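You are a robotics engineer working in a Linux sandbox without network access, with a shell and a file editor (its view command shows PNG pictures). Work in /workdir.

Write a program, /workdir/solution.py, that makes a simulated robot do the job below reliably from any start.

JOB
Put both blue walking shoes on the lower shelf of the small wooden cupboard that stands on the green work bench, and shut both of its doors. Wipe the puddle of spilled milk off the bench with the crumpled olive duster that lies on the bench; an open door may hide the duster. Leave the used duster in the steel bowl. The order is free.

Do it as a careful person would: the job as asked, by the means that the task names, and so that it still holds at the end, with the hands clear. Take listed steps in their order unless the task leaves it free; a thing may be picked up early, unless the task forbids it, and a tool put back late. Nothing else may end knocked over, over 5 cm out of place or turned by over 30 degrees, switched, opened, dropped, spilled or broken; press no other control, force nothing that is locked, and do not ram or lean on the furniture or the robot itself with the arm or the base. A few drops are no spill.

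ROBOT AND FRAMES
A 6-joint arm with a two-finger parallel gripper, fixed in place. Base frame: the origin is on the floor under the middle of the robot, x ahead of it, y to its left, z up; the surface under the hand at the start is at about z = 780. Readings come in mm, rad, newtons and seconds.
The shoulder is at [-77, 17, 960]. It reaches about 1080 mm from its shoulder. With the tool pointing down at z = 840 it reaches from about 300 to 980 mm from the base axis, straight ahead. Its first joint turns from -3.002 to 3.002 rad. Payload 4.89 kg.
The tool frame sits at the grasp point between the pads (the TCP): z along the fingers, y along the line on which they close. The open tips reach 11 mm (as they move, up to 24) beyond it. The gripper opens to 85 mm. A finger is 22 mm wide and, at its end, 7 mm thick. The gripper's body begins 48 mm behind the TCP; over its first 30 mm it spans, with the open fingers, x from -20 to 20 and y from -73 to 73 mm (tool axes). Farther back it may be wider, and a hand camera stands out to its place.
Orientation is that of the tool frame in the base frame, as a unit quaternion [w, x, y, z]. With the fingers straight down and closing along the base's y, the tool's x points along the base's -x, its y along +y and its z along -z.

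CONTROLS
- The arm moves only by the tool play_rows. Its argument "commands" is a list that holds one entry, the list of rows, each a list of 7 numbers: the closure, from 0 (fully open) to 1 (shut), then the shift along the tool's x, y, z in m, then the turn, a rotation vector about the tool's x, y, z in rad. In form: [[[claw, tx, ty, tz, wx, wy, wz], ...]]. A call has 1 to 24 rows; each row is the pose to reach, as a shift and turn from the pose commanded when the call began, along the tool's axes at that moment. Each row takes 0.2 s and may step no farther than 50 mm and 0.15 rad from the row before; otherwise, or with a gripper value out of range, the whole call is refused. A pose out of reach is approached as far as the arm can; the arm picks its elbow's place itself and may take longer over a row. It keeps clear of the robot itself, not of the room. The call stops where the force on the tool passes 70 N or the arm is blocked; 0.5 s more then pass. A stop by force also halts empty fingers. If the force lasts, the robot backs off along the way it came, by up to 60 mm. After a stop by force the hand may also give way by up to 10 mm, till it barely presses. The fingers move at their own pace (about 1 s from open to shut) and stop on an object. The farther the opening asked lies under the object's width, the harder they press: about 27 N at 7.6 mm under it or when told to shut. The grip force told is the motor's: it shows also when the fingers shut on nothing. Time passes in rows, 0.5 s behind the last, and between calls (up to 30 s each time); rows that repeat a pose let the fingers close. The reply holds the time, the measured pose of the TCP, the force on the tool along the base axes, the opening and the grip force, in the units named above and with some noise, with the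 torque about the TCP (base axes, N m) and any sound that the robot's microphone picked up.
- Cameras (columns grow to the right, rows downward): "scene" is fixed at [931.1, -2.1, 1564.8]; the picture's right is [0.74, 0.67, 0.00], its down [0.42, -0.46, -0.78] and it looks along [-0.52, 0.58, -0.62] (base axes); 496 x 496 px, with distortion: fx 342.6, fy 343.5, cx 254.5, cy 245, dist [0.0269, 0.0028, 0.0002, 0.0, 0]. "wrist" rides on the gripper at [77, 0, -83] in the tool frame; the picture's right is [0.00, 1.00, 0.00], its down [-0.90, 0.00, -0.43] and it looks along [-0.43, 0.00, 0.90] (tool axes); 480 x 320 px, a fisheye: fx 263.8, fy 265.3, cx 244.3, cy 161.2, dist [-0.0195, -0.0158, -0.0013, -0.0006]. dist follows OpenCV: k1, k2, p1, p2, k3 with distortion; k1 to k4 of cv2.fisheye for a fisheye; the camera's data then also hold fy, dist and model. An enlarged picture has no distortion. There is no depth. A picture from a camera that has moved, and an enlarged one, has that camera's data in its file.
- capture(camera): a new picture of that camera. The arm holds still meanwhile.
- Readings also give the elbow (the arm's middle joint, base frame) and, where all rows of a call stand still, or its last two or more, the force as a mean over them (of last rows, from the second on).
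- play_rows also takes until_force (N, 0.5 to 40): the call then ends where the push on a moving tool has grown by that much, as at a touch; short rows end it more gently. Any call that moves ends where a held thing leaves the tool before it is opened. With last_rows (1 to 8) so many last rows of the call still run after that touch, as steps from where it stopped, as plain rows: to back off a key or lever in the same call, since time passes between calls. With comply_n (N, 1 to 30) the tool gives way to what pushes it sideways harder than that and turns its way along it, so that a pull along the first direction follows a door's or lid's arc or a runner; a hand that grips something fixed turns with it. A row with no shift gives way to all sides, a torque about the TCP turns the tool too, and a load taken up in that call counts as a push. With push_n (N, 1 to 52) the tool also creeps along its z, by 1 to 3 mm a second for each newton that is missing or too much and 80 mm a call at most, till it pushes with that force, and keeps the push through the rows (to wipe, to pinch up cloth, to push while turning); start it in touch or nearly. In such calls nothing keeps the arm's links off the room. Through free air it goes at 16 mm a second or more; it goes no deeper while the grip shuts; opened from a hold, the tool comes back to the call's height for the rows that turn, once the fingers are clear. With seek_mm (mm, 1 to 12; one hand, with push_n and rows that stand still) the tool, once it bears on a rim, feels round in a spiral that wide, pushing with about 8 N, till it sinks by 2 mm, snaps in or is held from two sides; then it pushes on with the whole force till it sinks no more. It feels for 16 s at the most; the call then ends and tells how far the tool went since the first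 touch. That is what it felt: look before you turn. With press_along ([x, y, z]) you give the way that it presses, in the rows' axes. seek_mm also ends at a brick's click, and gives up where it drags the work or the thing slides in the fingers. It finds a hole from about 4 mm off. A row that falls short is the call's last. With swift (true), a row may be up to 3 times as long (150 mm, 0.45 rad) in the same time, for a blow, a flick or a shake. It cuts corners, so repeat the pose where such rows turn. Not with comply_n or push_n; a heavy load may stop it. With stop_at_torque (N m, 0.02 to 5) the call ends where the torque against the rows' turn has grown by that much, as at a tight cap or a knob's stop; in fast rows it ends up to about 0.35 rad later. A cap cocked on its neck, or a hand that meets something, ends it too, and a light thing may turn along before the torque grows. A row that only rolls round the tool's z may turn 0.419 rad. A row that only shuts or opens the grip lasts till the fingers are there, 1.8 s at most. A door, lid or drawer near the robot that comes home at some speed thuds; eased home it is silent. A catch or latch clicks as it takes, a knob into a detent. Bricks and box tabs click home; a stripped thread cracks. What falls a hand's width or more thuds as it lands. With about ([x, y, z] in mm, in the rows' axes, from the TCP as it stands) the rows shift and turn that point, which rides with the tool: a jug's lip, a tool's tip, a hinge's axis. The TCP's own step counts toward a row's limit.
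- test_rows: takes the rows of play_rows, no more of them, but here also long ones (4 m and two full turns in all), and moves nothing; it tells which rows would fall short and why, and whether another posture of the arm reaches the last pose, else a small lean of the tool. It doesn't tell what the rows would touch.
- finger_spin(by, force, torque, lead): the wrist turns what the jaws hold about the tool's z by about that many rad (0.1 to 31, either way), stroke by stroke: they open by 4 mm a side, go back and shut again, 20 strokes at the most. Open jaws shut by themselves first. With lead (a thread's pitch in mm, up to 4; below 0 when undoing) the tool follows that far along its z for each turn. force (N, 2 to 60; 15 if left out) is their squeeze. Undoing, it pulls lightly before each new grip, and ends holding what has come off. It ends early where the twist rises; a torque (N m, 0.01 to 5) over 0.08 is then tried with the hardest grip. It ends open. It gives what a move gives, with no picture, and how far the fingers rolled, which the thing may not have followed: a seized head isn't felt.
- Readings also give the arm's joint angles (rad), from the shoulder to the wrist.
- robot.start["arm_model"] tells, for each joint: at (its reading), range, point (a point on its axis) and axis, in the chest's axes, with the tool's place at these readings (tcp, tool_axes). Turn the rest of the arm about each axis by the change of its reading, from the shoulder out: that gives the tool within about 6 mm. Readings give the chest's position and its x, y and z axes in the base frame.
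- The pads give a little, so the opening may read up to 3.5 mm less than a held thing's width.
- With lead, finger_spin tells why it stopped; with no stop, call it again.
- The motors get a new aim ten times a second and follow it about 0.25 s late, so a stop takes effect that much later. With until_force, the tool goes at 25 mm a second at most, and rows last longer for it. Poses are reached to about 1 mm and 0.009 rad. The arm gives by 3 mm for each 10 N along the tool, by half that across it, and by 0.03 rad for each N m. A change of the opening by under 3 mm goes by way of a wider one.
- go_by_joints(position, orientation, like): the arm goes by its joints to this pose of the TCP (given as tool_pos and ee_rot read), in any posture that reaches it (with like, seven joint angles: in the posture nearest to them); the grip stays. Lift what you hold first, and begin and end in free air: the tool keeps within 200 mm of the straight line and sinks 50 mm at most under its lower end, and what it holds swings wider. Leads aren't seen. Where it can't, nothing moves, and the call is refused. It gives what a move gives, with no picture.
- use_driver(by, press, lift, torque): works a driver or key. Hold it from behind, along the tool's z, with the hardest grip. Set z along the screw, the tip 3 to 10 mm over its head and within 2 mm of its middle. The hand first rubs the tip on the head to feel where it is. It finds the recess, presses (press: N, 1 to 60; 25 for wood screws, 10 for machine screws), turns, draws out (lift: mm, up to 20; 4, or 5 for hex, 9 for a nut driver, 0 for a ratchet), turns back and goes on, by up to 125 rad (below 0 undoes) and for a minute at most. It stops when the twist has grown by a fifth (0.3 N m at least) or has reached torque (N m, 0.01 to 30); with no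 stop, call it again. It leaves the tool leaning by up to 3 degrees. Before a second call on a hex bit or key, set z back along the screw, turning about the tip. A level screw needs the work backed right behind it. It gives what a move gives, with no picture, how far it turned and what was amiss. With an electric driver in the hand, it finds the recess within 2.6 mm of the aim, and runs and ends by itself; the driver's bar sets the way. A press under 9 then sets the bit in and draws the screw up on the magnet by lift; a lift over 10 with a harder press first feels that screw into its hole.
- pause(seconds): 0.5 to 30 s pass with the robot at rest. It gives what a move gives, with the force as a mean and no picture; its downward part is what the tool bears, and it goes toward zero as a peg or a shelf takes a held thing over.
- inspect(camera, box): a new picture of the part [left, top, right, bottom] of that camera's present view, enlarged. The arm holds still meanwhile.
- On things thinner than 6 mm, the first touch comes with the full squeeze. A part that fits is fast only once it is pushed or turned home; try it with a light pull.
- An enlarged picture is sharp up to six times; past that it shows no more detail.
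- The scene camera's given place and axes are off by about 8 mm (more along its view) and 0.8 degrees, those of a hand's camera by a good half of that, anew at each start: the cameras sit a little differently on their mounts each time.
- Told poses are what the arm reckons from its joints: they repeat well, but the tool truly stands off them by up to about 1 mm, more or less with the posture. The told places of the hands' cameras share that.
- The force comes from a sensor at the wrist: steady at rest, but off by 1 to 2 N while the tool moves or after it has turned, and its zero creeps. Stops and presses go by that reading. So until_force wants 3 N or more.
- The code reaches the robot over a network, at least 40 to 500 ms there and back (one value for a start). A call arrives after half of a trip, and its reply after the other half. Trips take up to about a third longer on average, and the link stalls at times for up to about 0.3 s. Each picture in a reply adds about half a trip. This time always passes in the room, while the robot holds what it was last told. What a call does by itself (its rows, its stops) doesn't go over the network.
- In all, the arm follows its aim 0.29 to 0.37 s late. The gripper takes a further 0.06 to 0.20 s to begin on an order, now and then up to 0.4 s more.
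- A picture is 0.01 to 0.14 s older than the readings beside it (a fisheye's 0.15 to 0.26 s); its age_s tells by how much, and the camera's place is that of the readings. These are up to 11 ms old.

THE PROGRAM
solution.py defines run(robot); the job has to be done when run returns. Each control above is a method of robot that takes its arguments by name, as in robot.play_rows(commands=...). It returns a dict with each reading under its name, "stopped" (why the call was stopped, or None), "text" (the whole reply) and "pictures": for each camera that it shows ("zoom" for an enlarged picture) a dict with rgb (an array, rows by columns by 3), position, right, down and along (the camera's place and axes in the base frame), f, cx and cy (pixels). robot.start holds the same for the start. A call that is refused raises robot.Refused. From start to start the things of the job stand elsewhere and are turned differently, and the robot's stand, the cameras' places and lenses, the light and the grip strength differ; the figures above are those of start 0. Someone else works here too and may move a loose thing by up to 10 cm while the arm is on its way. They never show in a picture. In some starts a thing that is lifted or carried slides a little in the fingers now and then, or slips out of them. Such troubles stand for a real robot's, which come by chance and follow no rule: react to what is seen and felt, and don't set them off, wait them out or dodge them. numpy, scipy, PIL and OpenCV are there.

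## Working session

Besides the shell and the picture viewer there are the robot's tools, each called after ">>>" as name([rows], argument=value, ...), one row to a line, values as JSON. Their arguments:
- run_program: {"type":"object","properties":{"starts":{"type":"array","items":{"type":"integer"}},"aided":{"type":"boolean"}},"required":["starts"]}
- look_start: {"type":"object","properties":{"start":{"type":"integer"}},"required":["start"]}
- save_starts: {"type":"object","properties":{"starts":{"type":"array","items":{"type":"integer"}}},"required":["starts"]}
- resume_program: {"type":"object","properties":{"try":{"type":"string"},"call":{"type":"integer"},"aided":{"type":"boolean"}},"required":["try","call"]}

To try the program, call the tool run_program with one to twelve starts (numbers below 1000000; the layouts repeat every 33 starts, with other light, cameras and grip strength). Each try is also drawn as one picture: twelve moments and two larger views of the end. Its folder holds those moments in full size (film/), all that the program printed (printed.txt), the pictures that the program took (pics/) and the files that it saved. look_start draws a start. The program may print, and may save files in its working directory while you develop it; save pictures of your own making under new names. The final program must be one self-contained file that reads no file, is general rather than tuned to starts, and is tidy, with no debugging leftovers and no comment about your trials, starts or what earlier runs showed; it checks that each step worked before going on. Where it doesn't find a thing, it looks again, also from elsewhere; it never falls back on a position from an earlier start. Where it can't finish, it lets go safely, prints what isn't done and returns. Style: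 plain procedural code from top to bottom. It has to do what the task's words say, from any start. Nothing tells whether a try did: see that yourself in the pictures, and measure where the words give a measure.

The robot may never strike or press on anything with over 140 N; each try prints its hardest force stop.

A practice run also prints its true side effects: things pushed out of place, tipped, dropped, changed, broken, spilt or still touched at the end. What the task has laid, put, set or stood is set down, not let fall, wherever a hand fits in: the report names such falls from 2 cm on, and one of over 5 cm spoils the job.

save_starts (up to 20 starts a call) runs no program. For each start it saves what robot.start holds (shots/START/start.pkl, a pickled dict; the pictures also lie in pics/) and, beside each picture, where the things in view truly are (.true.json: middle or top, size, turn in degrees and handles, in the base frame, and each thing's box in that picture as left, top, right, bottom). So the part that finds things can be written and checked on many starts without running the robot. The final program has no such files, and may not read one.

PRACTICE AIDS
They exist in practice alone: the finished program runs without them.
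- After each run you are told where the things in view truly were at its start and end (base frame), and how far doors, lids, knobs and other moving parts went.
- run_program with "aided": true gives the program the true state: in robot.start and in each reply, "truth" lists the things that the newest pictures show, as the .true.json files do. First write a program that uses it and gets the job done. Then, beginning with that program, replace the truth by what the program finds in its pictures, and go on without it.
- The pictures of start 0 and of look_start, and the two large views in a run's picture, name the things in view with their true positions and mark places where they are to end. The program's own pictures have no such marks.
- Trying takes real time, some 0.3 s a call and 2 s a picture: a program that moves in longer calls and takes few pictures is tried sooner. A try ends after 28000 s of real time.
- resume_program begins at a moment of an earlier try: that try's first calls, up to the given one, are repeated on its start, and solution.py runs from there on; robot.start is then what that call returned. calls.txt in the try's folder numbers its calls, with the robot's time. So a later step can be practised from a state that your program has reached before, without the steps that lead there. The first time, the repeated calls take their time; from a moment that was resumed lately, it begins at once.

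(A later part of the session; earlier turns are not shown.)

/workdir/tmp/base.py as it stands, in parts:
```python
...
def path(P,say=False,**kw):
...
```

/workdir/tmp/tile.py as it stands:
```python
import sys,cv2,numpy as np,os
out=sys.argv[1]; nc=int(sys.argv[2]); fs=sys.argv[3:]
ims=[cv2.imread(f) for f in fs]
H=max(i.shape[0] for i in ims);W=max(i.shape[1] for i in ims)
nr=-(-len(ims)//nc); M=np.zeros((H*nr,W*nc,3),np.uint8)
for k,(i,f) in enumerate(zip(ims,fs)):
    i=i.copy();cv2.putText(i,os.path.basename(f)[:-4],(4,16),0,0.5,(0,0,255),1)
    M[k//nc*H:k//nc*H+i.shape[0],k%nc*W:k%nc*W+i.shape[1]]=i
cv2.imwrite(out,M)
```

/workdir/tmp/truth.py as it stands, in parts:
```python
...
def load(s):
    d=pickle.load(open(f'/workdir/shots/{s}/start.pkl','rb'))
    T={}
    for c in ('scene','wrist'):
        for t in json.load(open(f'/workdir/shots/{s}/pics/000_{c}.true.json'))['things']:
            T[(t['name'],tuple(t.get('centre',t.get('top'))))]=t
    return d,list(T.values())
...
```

View /workdir/tmp/m0.png

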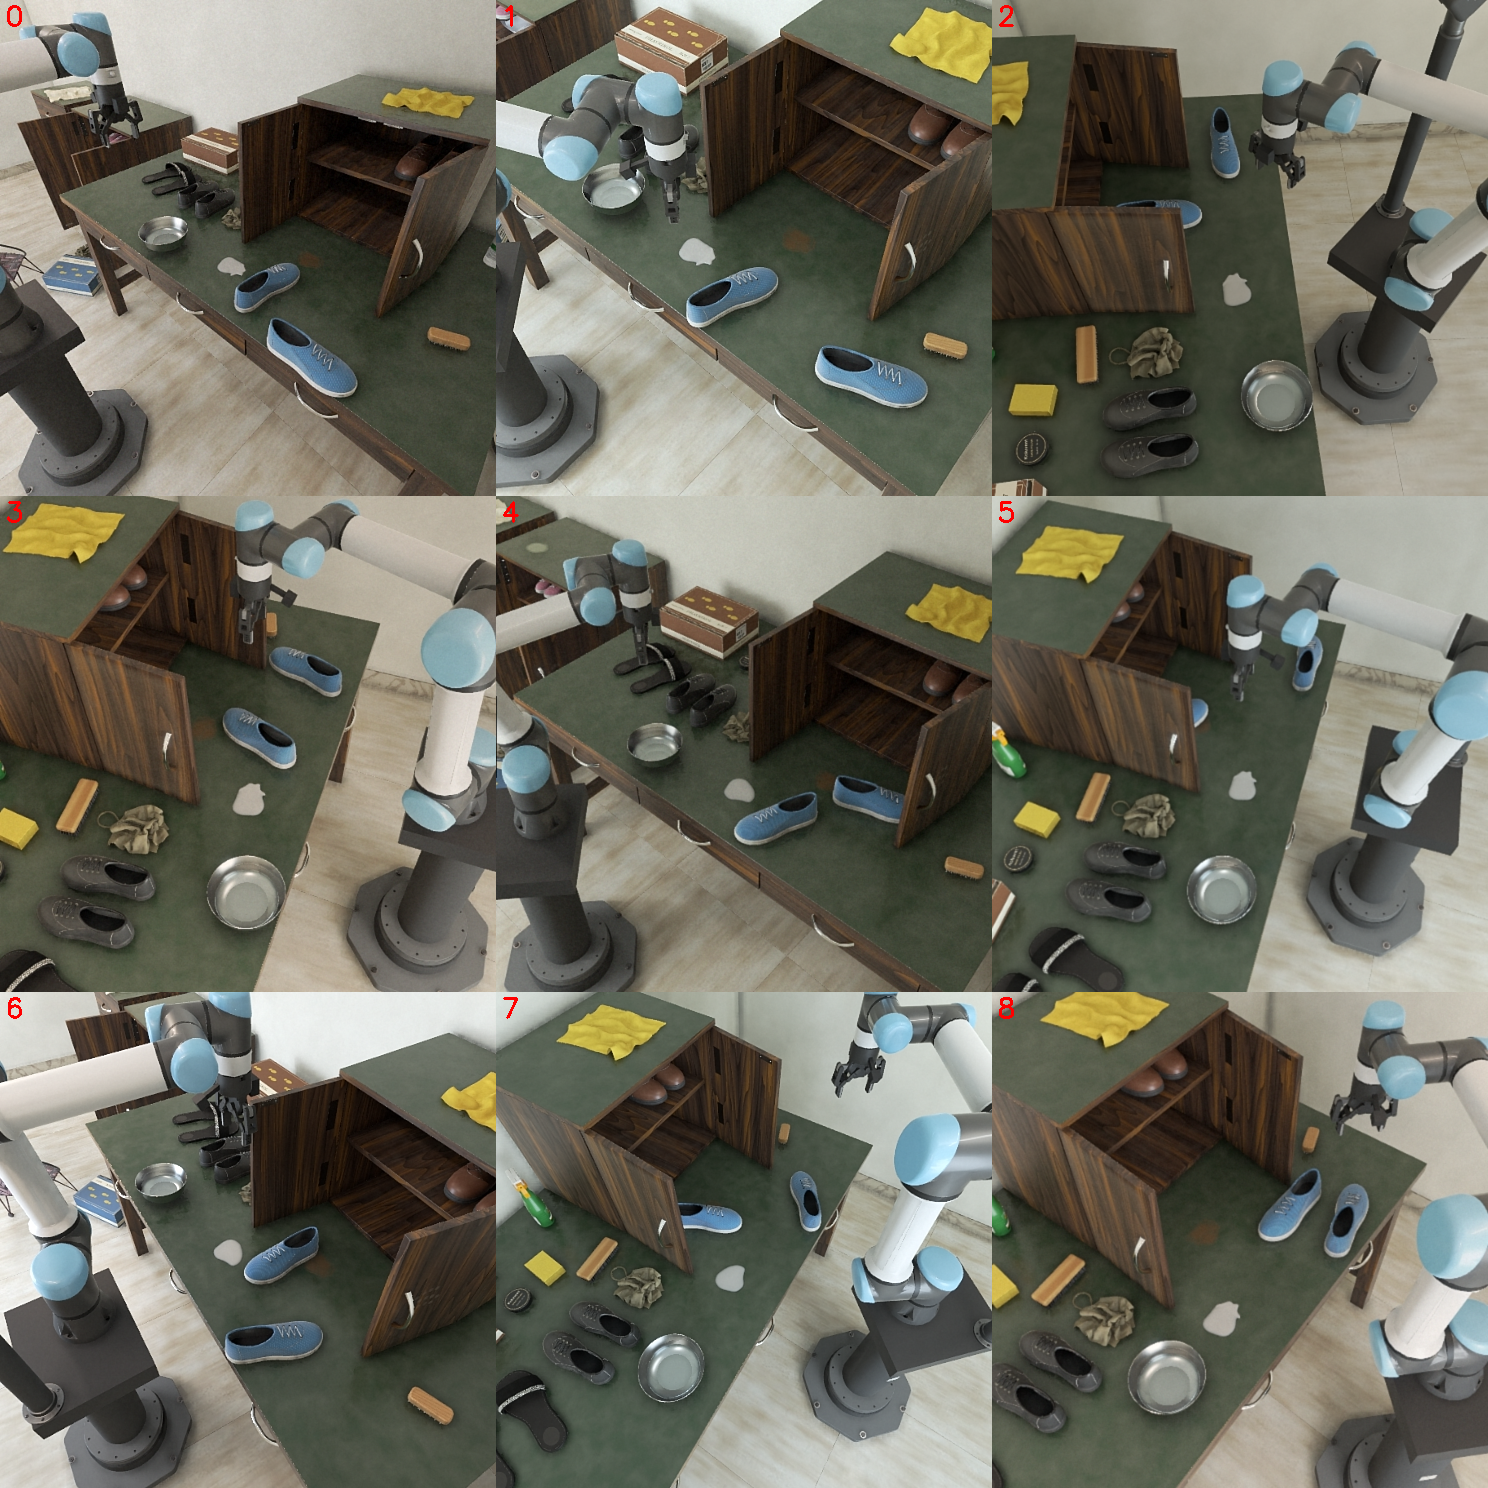

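```bash
cd /workdir && ls runs/004_start3 runs/004_start3/pics && python3 tmp/tile.py tmp/a.png 4 $(ls runs/004_start3/pics/*wrist.png) && python3 tmp/truth.py | cut -c1-220 | head -34
```

```text
runs/004_start3:
calls.txt
film
film.png
pics
printed.txt
solution.py

runs/004_start3/pics:
000_scene.json
000_scene.png
000_wrist.json
000_wrist.png
003_wrist.json
003_wrist.png
004_zoom.json
004_zoom.png
007_wrist.json
007_wrist.png
008_zoom.json
008_zoom.png
010_wrist.json
010_wrist.png
013_wrist.json
013_wrist.png
015_wrist.json
015_wrist.png
016_zoom.json
016_zoom.png
019_wrist.json
019_wrist.png
021_wrist.json
021_wrist.png
024_wrist.json
024_wrist.png
026_wrist.json
026_wrist.png
027_zoom.json
027_zoom.png
030_wrist.json
030_wrist.png
031_zoom.json
031_zoom.png
034_wrist.json
034_wrist.png
036_wrist.json
036_wrist.png
037_zoom.json
037_zoom.png
040_scene.json
040_scene.png
042_wrist.json
042_wrist.png
043_scene.json
043_scene.png
045_wrist.json
045_wrist.png
0 yaw 0 base [-530, -974] j1 [-470, -974] cam [401, -976] tool [-546, -500] | sh [-78, -385] 84 | sh [163, -515] 0 | 95 | 80 | d [-414, -168] | bowl [-504, -452]
1 yaw -45 base [-629, -874] j1 [-587, -832] cam [524, -1051] tool [-169, -494] | sh [-67, -435] 73 | sh [315, -402] 22 | 95 | 80 | d [-414, -168] | bowl [-535, -395]
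2 yaw -135 base [-179, -924] j1 [-221, -882] cam [-1038, -348] tool [-145, -485] | sh [18, -172] -85 | sh [285, -377] -177 | 95 | 80 | d [-414, -168] | bowl [-563, -459]
3 yaw -90 base [-80, -924] j1 [-80, -864] cam [-1063, -697] tool [2, -314] | sh [-51, -339] 68 | sh [239, -387] 68 | 95 | 80 | d [-414, -168] | bowl [-504, -471]
4 yaw -45 base [-630, -874] j1 [-588, -832] cam [634, -1357] tool [-507, -457] | sh [-74, -415] -115 | sh [99, -176] 19 | 95 | 80 | d [-414, -168] | bowl [-539, -439]
5 yaw -90 base [-130, -874] j1 [-130, -814] cam [-1016, -610] tool [-157, -356] | sh [-96, -119] -23 | sh [297, -454] 2 | 95 | 80 | d [-414, -168] | bowl [-572, -427]
6 yaw -90 base [-230, -874] j1 [-230, -814] cam [492, -734] tool [-238, -342] | sh [-123, -266] -87 | sh [89, -435] 67 | 95 | 80 | d [-414, -168] | bowl [-589, -443]
7 yaw -45 base [-80, -924] j1 [-37, -882] cam [-688, -703] tool [319, -467] | sh [-106, -191] -61 | sh [147, -447] 36 | 95 | 80 | d [-414, -168] | bowl [-562, -402]
8 yaw -45 base [-80, -924] j1 [-37, -882] cam [-791, -843] tool [187, -459] | sh [141, -329] -180 | sh [204, -471] 14 | 95 | 80 | d [-414, -168] | bowl [-450, -395]
9 yaw -90 base [-80, -924] j1 [-80, -864] cam [-782, -532] tool [193, -450] | sh [-123, -174] -119 | sh [246, -438] 37 | 95 | 80 | d [-414, -168] | bowl [-464, -434]
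10 yaw -45 base [-80, -924] j1 [-37, -882] cam [-1067, -695] tool [289, -477] | sh [-89, -185] -96 | sh [178, -276] -83 | 95 | 80 | d [-414, -168] | bowl [-503, -429]
11 yaw -45 base [-30, -874] j1 [13, -832] cam [-1088, -1435] tool [-260, -388] | sh [-191, -150] 118 | sh [83, -293] 159 | 95 | 80 | d [-414, -168] | bowl [-462, -383]
12 yaw -45 base [-629, -874] j1 [-587, -832] cam [558, -1517] tool [-140, -600] | sh [-127, -156] 58 | sh [-21, -343] 1 | 95 | 80 | d [-414, -168] | bowl [-625, -444]
13 yaw -135 base [-179, -924] j1 [-221, -882] cam [-721, -626] tool [-474, -533] | sh [-87, -140] 102 | sh [30, -464] 151 | 95 | 80 | d [-414, -168] | bowl [-585, -447]
14 yaw -90 base [-130, -924] j1 [-130, -864] cam [473, -692] tool [-297, -466] | sh [-97, -397] 97 | sh [152, -328] 115 | 95 | 80 | d [-414, -168] | bowl [-627, -376]
15 yaw -90 base [-180, -724] j1 [-180, -664] cam [816, -1236] tool [11, -197] | sh [-124, -194] -118 | sh [-63, -493] -179 | sh [83, 214] -90 | sh [187, 208] -90 | 95 | 80 | d [-414, -168] | bowl [-507, -401]
16 yaw -90 base [20, -824] j1 [20, -764] cam [-802, -761] tool [226, -426] | sh [-76, -440] -104 | sh [63, -263] -92 | 95 | 80 | d [-414, -168] | bowl [-424, -397]
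17 yaw -45 base [-80, -924] j1 [-37, -882] cam [-898, -618] tool [90, -390] | sh [-58, -334] -114 | sh [220, -438] -39 | 95 | 80 | d [-414, -168] | bowl [-526, -417]
18 yaw -135 base [21, -824] j1 [-22, -781] cam [-836, -773] tool [-46, -369] | sh [-79, -354] 90 | sh [88, -399] -58 | 95 | 80 | d [-414, -168] | bowl [-532, -441]
19 yaw -45 base [-80, -924] j1 [-37, -882] cam [-188, -81] tool [-223, -434] | sh [-74, -262] 115 | sh [224, -361] -59 | 95 | 80 | d [-414, -168] | bowl [-495, -396]
20 yaw -135 base [-179, -924] j1 [-221, -882] cam [-822, -317] tool [-328, -384] | sh [-85, -447] -97 | sh [73, -231] 82 | 95 | 80 | d [-414, -168] | bowl [-392, -445]
21 yaw -45 base [-180, -824] j1 [-138, -781] cam [-1355, -334] tool [-350, -381] | sh [-72, -307] -107 | sh [122, -418] 85 | 95 | 80 | d [-415, -168] | bowl [-600, -419]
22 yaw -45 base [-30, -874] j1 [13, -832] cam [688, -805] tool [-308, -489] | sh [-80, -262] -111 | sh [124, -450] 119 | 95 | 80 | d [-414, -168] | bowl [-472, -435]
23 yaw -135 base [-179, -924] j1 [-221, -882] cam [-913, -691] tool [-28, -516] | sh [-85, -422] 81 | sh [228, -340] -172 | 95 | 80 | d [-414, -168] | bowl [-496, -386]
24 yaw -90 base [-30, -974] j1 [-30, -914] cam [-850, -738] tool [230, -478] | sh [-141, -218] -87 | sh [158, -309] -14 | 95 | 80 | d [-414, -168] | bowl [-405, -427]
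25 yaw -90 base [-80, -924] j1 [-80, -864] cam [-830, -839] tool [-62, -362] | sh [-90, -451] -111 | sh [146, -285] 128 | 95 | 80 | d [-414, -168] | bowl [-463, -425]
26 yaw -90 base [-80, -924] j1 [-80, -864] cam [-753, -539] tool [-185, -497] | sh [-37, -152] 93 | sh [258, -379] -143 | 95 | 80 | d [-414, -168] | bowl [-601, -458]
27 yaw -45 base [-180, -824] j1 [-138, -781] cam [-240, -125] tool [-280, -360] | sh [-73, -120] -109 | sh [223, -434] 117 | 95 | 80 | d [-415, -168] | bowl [-523, -409]
28 yaw -135 base [-180, -924] j1 [-223, -882] cam [491, -714] tool [-141, -452] | sh [-103, -233] -97 | sh [191, -396] -143 | 95 | 80 | d [-414, -168] | bowl [-449, -409]
29 yaw -90 base [-30, -974] j1 [-30, -914] cam [-858, -918] tool [-169, -490] | sh [30, -151] 61 | sh [285, -395] 1 | 95 | 80 | d [-414, -168] | bowl [-446, -412]
30 yaw -90 base [20, -724] j1 [20, -664] cam [-716, -602] tool [23, -199] | sh [-144, -166] 164 | sh [134, -273] 66 | sh [84, 214] -90 | sh [187, 208] -90 | 95 | 80 | d [-414, -168] | bowl [-550, -440]
31 yaw -45 base [-629, -874] j1 [-587, -832] cam [765, -1305] tool [-75, -615] | sh [-79, -354] 90 | sh [122, -361] 3 | 95 | 80 | d [-414, -168] | bowl [-437, -382]
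32 yaw -90 base [-80, -924] j1 [-80, -864] cam [-1548, -1144] tool [-276, -492] | sh [-22, -390] -87 | sh [142, -243] 109 | 95 | 80 | d [-414, -168] | bowl [-573, -479]
33 yaw 0 base [-530, -974] j1 [-470, -974] cam [246, -968] tool [-88, -642] | sh [-78, -385] 84 | sh [163, -515] 0 | 95 | 80 | d [-414, -168] | bowl [-504, -452]
```

View /workdir/tmp/a.png

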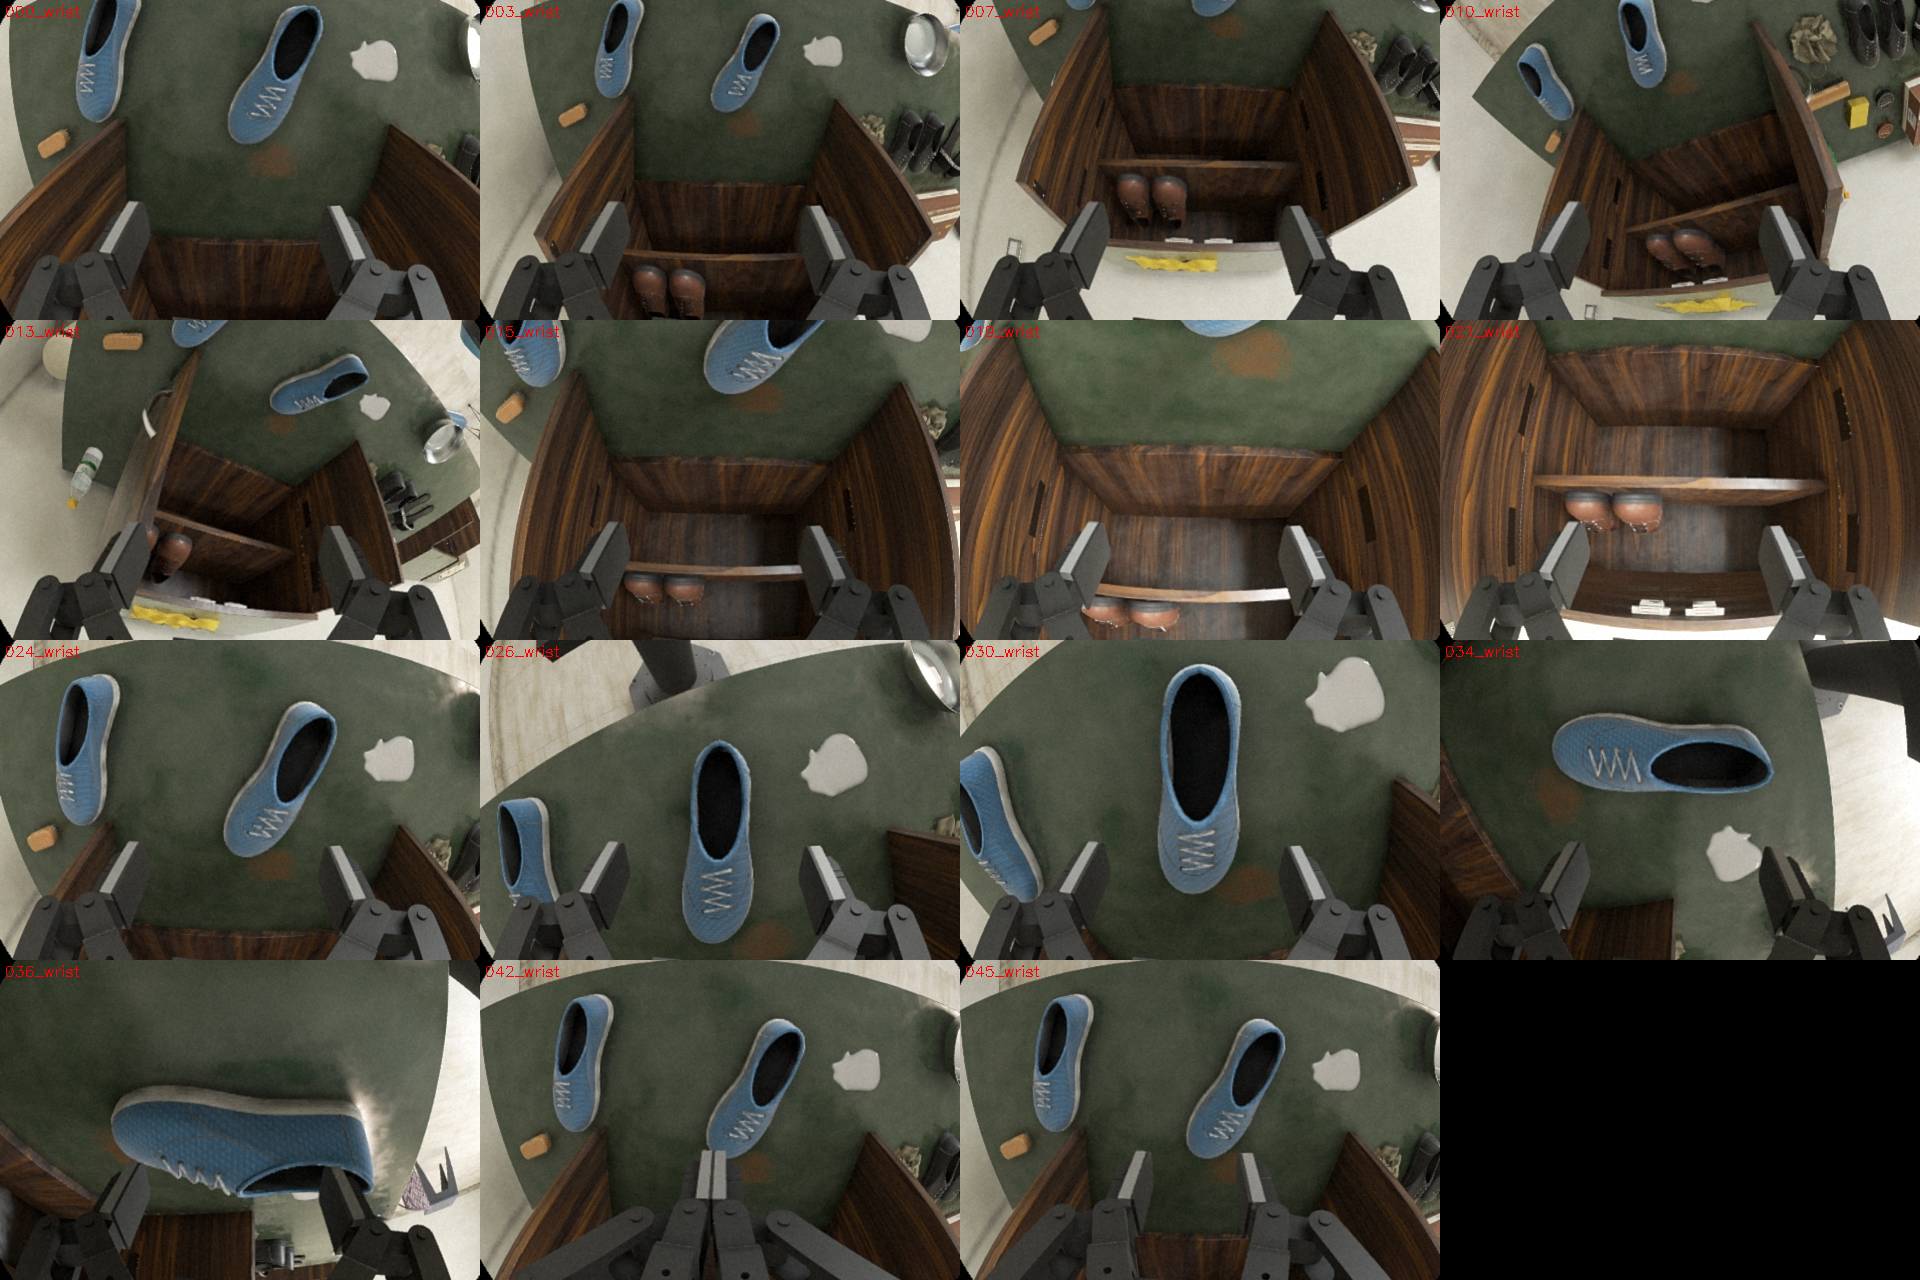

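```bash
cd /workdir && python3 tmp/tile.py tmp/b.png 4 $(for s in 11 12 13 15 19 21 27 30 32 34 36 39; do echo shots/$s/pics/000_scene.png; done)
```

```text
(no output)
```

View /workdir/tmp/b.png

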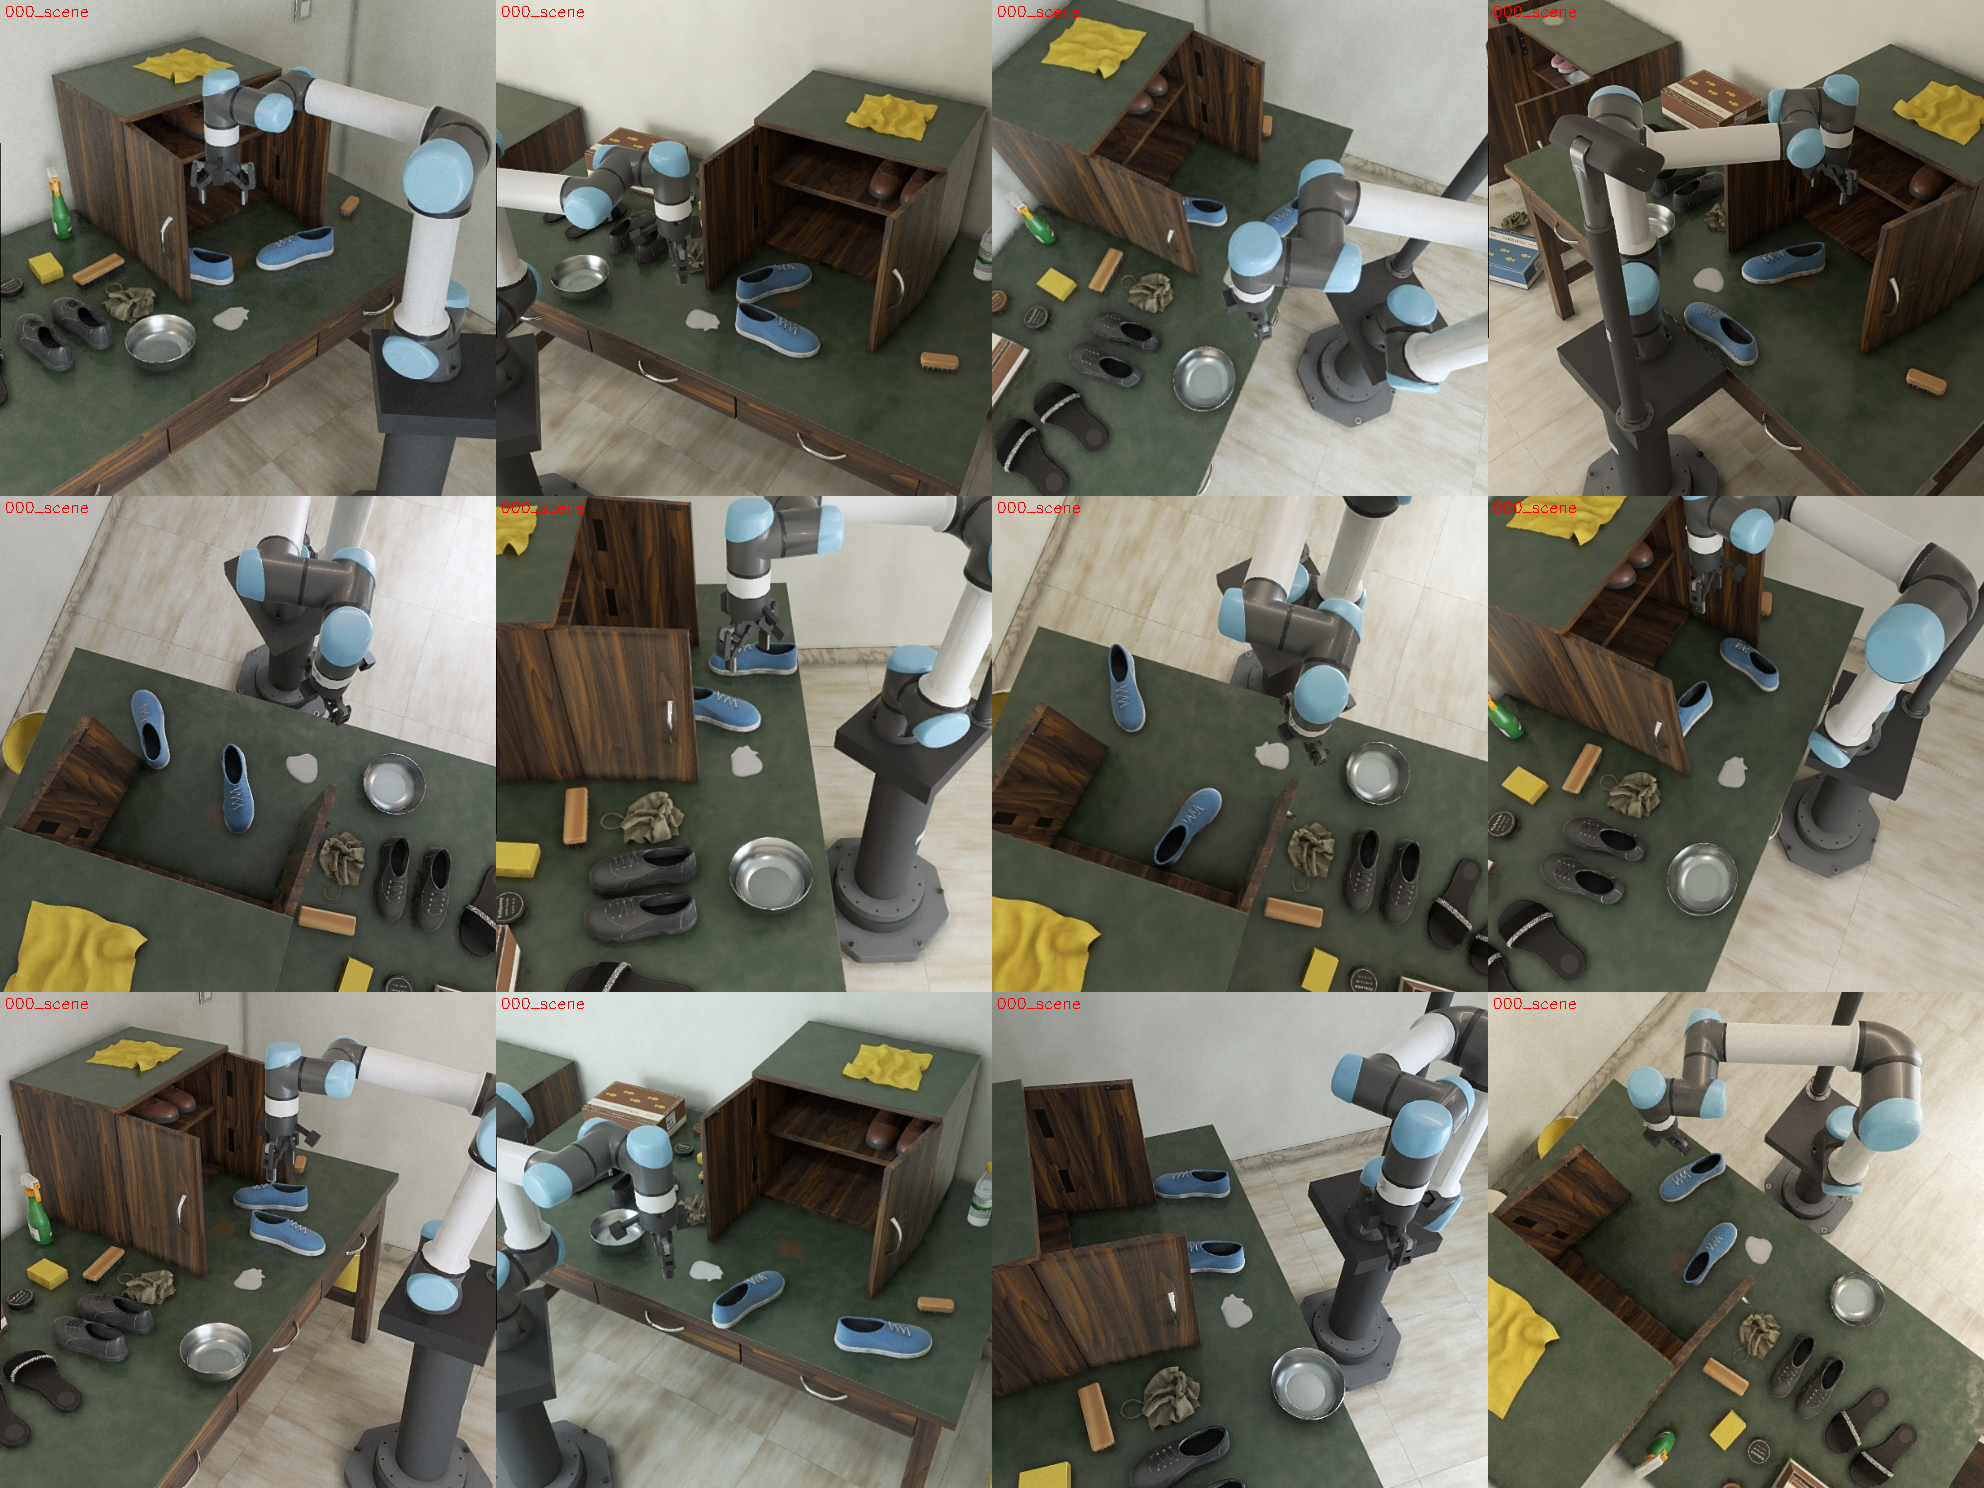

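```bash
cd /workdir && cat > tmp/col2.py <<'E'
import sys; sys.path.insert(0,'tmp')
import truth, numpy as np, cv2
for s in range(40):
    d,T=truth.load(s); o=f'{s:2d}'
    for c in ('scene','wrist'):
        p=d['pictures'][c]; L=np.log(cv2.GaussianBlur(p['rgb'],(0,0),1).astype(np.float32)+8)
        r,b,g=L[...,0]-L[...,1],L[...,2]-L[...,1],L[...,1]
        m=(r<0)&(r+b<-0.15)&(g<np.log(150))
        o+=f' | {c} {m.mean():.2f} r {np.median(r[m]):.2f} b {np.median(b[m]):.2f} G {np.exp(np.median(g[m]))-8:.0f}'
    print(o, d['pictures']['scene'].get('dist'))
print({k:(v if k!='rgb' else v.shape) for k,v in d['pictures']['wrist'].items()})
print({k:(v if k!='rgb' else v.shape) for k,v in d['pictures']['scene'].items()})
print(d.keys())
E
python3 tmp/col2.py; python3 -c "
import json
for t in json.load(open('runs/004_start3/pics/003_wrist.json')).items(): print(t)
"; grep -n "shoe" runs/004_start3/printed.txt | head -5 | cut -c1-400; python3 - <<'E'
import sys; sys.path.insert(0,'/workdir/tmp')
import truth
d,T=truth.load(3)
for t in T: print({k:v for k,v in t.items() if k not in('box',)})
E
```

```text
 0 | scene 0.20 r -0.06 b -0.20 G 67 | wrist 0.24 r -0.04 b -0.22 G 76 [0.0269 0.0028 0.0002 0.     0.    ]
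 1 | scene 0.32 r -0.10 b -0.17 G 93 | wrist 0.40 r -0.06 b -0.21 G 77 [0.0269 0.0028 0.0002 0.     0.    ]
 2 | scene 0.29 r -0.07 b -0.23 G 65 | wrist 0.44 r -0.13 b -0.19 G 77 [0.0269 0.0028 0.0002 0.     0.    ]
 3 | scene 0.28 r -0.04 b -0.23 G 79 | wrist 0.46 r -0.07 b -0.21 G 74 [0.0269 0.0028 0.0002 0.     0.    ]
 4 | scene 0.29 r -0.08 b -0.20 G 71 | wrist 0.38 r -0.12 b -0.15 G 69 [0.0269 0.0028 0.0002 0.     0.    ]
 5 | scene 0.30 r -0.10 b -0.18 G 78 | wrist 0.53 r -0.07 b -0.21 G 66 [0.0269 0.0028 0.0002 0.     0.    ]
 6 | scene 0.28 r -0.08 b -0.16 G 80 | wrist 0.44 r -0.07 b -0.17 G 73 [0.0269 0.0028 0.0002 0.     0.    ]
 7 | scene 0.31 r -0.13 b -0.15 G 83 | wrist 0.39 r -0.13 b -0.18 G 62 [0.0269 0.0028 0.0002 0.     0.    ]
 8 | scene 0.33 r -0.06 b -0.19 G 82 | wrist 0.39 r -0.10 b -0.17 G 83 [0.0269 0.0028 0.0002 0.     0.    ]
 9 | scene 0.29 r -0.08 b -0.20 G 74 | wrist 0.47 r -0.08 b -0.22 G 67 [0.0269 0.0028 0.0002 0.     0.    ]
10 | scene 0.29 r -0.05 b -0.21 G 80 | wrist 0.39 r -0.10 b -0.20 G 52 [0.0269 0.0028 0.0002 0.     0.    ]
11 | scene 0.24 r -0.09 b -0.18 G 73 | wrist 0.42 r -0.08 b -0.21 G 80 [0.0269 0.0028 0.0002 0.     0.    ]
12 | scene 0.27 r -0.08 b -0.21 G 69 | wrist 0.34 r -0.14 b -0.15 G 74 [0.0269 0.0028 0.0002 0.     0.    ]
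13 | scene 0.28 r -0.10 b -0.16 G 80 | wrist 0.38 r -0.10 b -0.17 G 85 [0.0269 0.0028 0.0002 0.     0.    ]
14 | scene 0.42 r -0.16 b -0.15 G 96 | wrist 0.48 r -0.11 b -0.17 G 72 [0.0269 0.0028 0.0002 0.     0.    ]
15 | scene 0.24 r -0.05 b -0.25 G 61 | wrist 0.34 r -0.06 b -0.21 G 73 [0.0269 0.0028 0.0002 0.     0.    ]
16 | scene 0.29 r -0.10 b -0.17 G 90 | wrist 0.48 r -0.08 b -0.19 G 79 [0.0269 0.0028 0.0002 0.     0.    ]
17 | scene 0.31 r -0.10 b -0.18 G 96 | wrist 0.28 r -0.03 b -0.24 G 65 [0.0269 0.0028 0.0002 0.     0.    ]
18 | scene 0.28 r -0.12 b -0.15 G 89 | wrist 0.34 r -0.12 b -0.14 G 73 [0.0269 0.0028 0.0002 0.     0.    ]
19 | scene 0.36 r -0.07 b -0.14 G 75 | wrist 0.40 r -0.12 b -0.17 G 80 [0.0269 0.0028 0.0002 0.     0.    ]
20 | scene 0.21 r -0.08 b -0.19 G 73 | wrist 0.37 r -0.06 b -0.20 G 49 [0.0269 0.0028 0.0002 0.     0.    ]
21 | scene 0.27 r -0.08 b -0.19 G 82 | wrist 0.42 r -0.08 b -0.20 G 67 [0.0269 0.0028 0.0002 0.     0.    ]
22 | scene 0.37 r -0.07 b -0.18 G 92 | wrist 0.39 r -0.08 b -0.17 G 74 [0.0269 0.0028 0.0002 0.     0.    ]
23 | scene 0.31 r -0.05 b -0.21 G 95 | wrist 0.35 r -0.12 b -0.17 G 82 [0.0269 0.0028 0.0002 0.     0.    ]
24 | scene 0.36 r -0.09 b -0.22 G 105 | wrist 0.41 r -0.08 b -0.21 G 83 [0.0269 0.0028 0.0002 0.     0.    ]
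25 | scene 0.25 r -0.10 b -0.20 G 96 | wrist 0.49 r -0.08 b -0.21 G 73 [0.0269 0.0028 0.0002 0.     0.    ]
26 | scene 0.24 r -0.03 b -0.21 G 84 | wrist 0.42 r -0.12 b -0.14 G 76 [0.0269 0.0028 0.0002 0.     0.    ]
27 | scene 0.40 r -0.06 b -0.19 G 75 | wrist 0.44 r -0.07 b -0.18 G 67 [0.0269 0.0028 0.0002 0.     0.    ]
28 | scene 0.33 r -0.09 b -0.18 G 83 | wrist 0.35 r -0.07 b -0.19 G 60 [0.0269 0.0028 0.0002 0.     0.    ]
29 | scene 0.31 r -0.09 b -0.17 G 87 | wrist 0.46 r -0.12 b -0.16 G 69 [0.0269 0.0028 0.0002 0.     0.    ]
30 | scene 0.32 r -0.07 b -0.20 G 73 | wrist 0.33 r -0.06 b -0.22 G 58 [0.0269 0.0028 0.0002 0.     0.    ]
31 | scene 0.28 r -0.06 b -0.21 G 67 | wrist 0.29 r -0.05 b -0.21 G 65 [0.0269 0.0028 0.0002 0.     0.    ]
32 | scene 0.23 r -0.07 b -0.18 G 78 | wrist 0.43 r -0.07 b -0.19 G 73 [0.0269 0.0028 0.0002 0.     0.    ]
33 | scene 0.24 r -0.07 b -0.18 G 84 | wrist 0.22 r -0.07 b -0.18 G 74 [0.0269 0.0028 0.0002 0.     0.    ]
34 | scene 0.26 r -0.14 b -0.16 G 78 | wrist 0.22 r -0.14 b -0.16 G 67 [0.0269 0.0028 0.0002 0.     0.    ]
35 | scene 0.31 r -0.07 b -0.21 G 81 | wrist 0.46 r -0.07 b -0.22 G 68 [0.0269 0.0028 0.0002 0.     0.    ]
36 | scene 0.23 r -0.10 b -0.15 G 69 | wrist 0.32 r -0.12 b -0.12 G 76 [0.0269 0.0028 0.0002 0.     0.    ]
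37 | scene 0.19 r -0.07 b -0.19 G 77 | wrist 0.40 r -0.11 b -0.18 G 63 [0.0269 0.0028 0.0002 0.     0.    ]
38 | scene 0.32 r -0.08 b -0.20 G 69 | wrist 0.46 r -0.10 b -0.18 G 74 [0.0269 0.0028 0.0002 0.     0.    ]
39 | scene 0.38 r -0.04 b -0.22 G 85 | wrist 0.47 r -0.07 b -0.19 G 83 [0.0269 0.0028 0.0002 0.     0.    ]
{'position': array([ 375.5, -330.9, 1213.4]), 'right': array([ 0.0011,  1.    , -0.003 ]), 'down': array([9.036e-01, 3.000e-04, 4.285e-01]), 'along': array([ 0.4285, -0.0032, -0.9036]), 'f': 263.8, 'cx': 244.3, 'cy': 161.2, 'fy': 265.3, 'dist': array([-0.0195, -0.0158, -0.0013, -0.0006]), 'model': 'fisheye', 'age_s': 0.228, 'rgb': (320, 480, 3)}
{'position': array([ 665.2,   82.2, 2187.9]), 'right': array([-0.6131,  0.79  ,  0.    ]), 'down': array([ 0.7814,  0.6064, -0.1474]), 'along': array([-0.1165, -0.0904, -0.9891]), 'f': 414.7, 'cx': 254.5, 'cy': 245.0, 'fy': 415.8, 'dist': array([0.0269, 0.0028, 0.0002, 0.    , 0.    ]), 'model': 'radial', 'age_s': 0.11, 'rgb': (496, 496, 3)}
dict_keys(['stopped', 'text', 'time_s', 'tool_pos', 'ee_rot', 'contact_force', 'wrist_torque', 'width', 'grasp_force', 'joint angles', 'elbow', 'chest position', 'chest axes', 'pictures', 'arm_model'])
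('position', [434.3, -80.0, 1368.4])
('right', [-0.0009, 1.0, 0.0014])
('down', [0.8134, -0.0001, 0.5818])
('along', [0.5818, 0.0017, -0.8134])
('f', 263.8)
('cx', 244.3)
('cy', 161.2)
('fy', 265.3)
('dist', [-0.0195, -0.0158, -0.0013, -0.0006])
('model', 'fisheye')
('age_s', 0.191)
1:[{'name': 'walking shoe', 'centre': [585.0, -29.0, 819.0], 'size': [250.0, 89.0, 78.0], 'yaw': -22.0, 'tilt': 0, 'foot_top_z': [780.0, 858.0]}, {'name': 'small cupboard lower shelf', 'top': [1125.0, -80.0, 798.0], 'size': [510.0, 336.0], 'yaw': -90.0}, {'name': 'walking shoe', 'centre': [537.0, -319.0, 819.0], 'size': [250.0, 89.0, 78.0], 'yaw': -22.0, 'tilt': 0, 'foot_top_z': [780.0, 858.0]}, {
{'name': 'walking shoe', 'centre': [585.0, -29.0, 819.0], 'size': [250.0, 89.0, 78.0], 'yaw': -22.0, 'tilt': 0, 'foot_top_z': [780.0, 858.0]}
{'name': 'small cupboard lower shelf', 'top': [1125.0, -80.0, 798.0], 'size': [510.0, 336.0], 'yaw': -90.0}
{'name': 'walking shoe', 'centre': [537.0, -319.0, 819.0], 'size': [250.0, 89.0, 78.0], 'yaw': -22.0, 'tilt': 0, 'foot_top_z': [780.0, 858.0]}
{'name': 'left small cupboard door', 'centre': [794.0, 202.0, 1002.0], 'handles': [[708.0, 249.0, 980.0]], 'moves': 'turns', 'axis': [0.0, 0.0, -1.0], 'pivot': [924.0, 190.0, 0.0], 'now': 95.0, 'shut_open': [0.0, 112.0]}
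{'name': 'right small cupboard door', 'centre': [795.0, -327.0, 1002.0], 'handles': [[700.0, -351.0, 980.0]], 'moves': 'turns', 'axis': [0.0, 0.0, 1.0], 'pivot': [924.0, -350.0, 0.0], 'now': 80.0, 'shut_open': [0.0, 112.0]}
{'name': 'olive duster', 'centre': [756.0, 334.0, 793.0], 'corners': [[820.0, 299.0, 782.0], [818.0, 396.0, 781.0], [699.0, 375.0, 782.0], [727.0, 275.0, 798.0]], 'top_z': 819.0, 'own_corners': [[818.0, 396.0, 781.0], [699.0, 375.0, 782.0], [699.0, 305.0, 782.0], [820.0, 299.0, 782.0]], 'lies_open': 0.36}
{'name': 'steel water bowl', 'centre': [453.0, 424.0, 813.0], 'size': [170.0, 166.0, 66.0], 'yaw': -79.0, 'tilt': 0, 'foot_top_z': [780.0, 846.0]}
```

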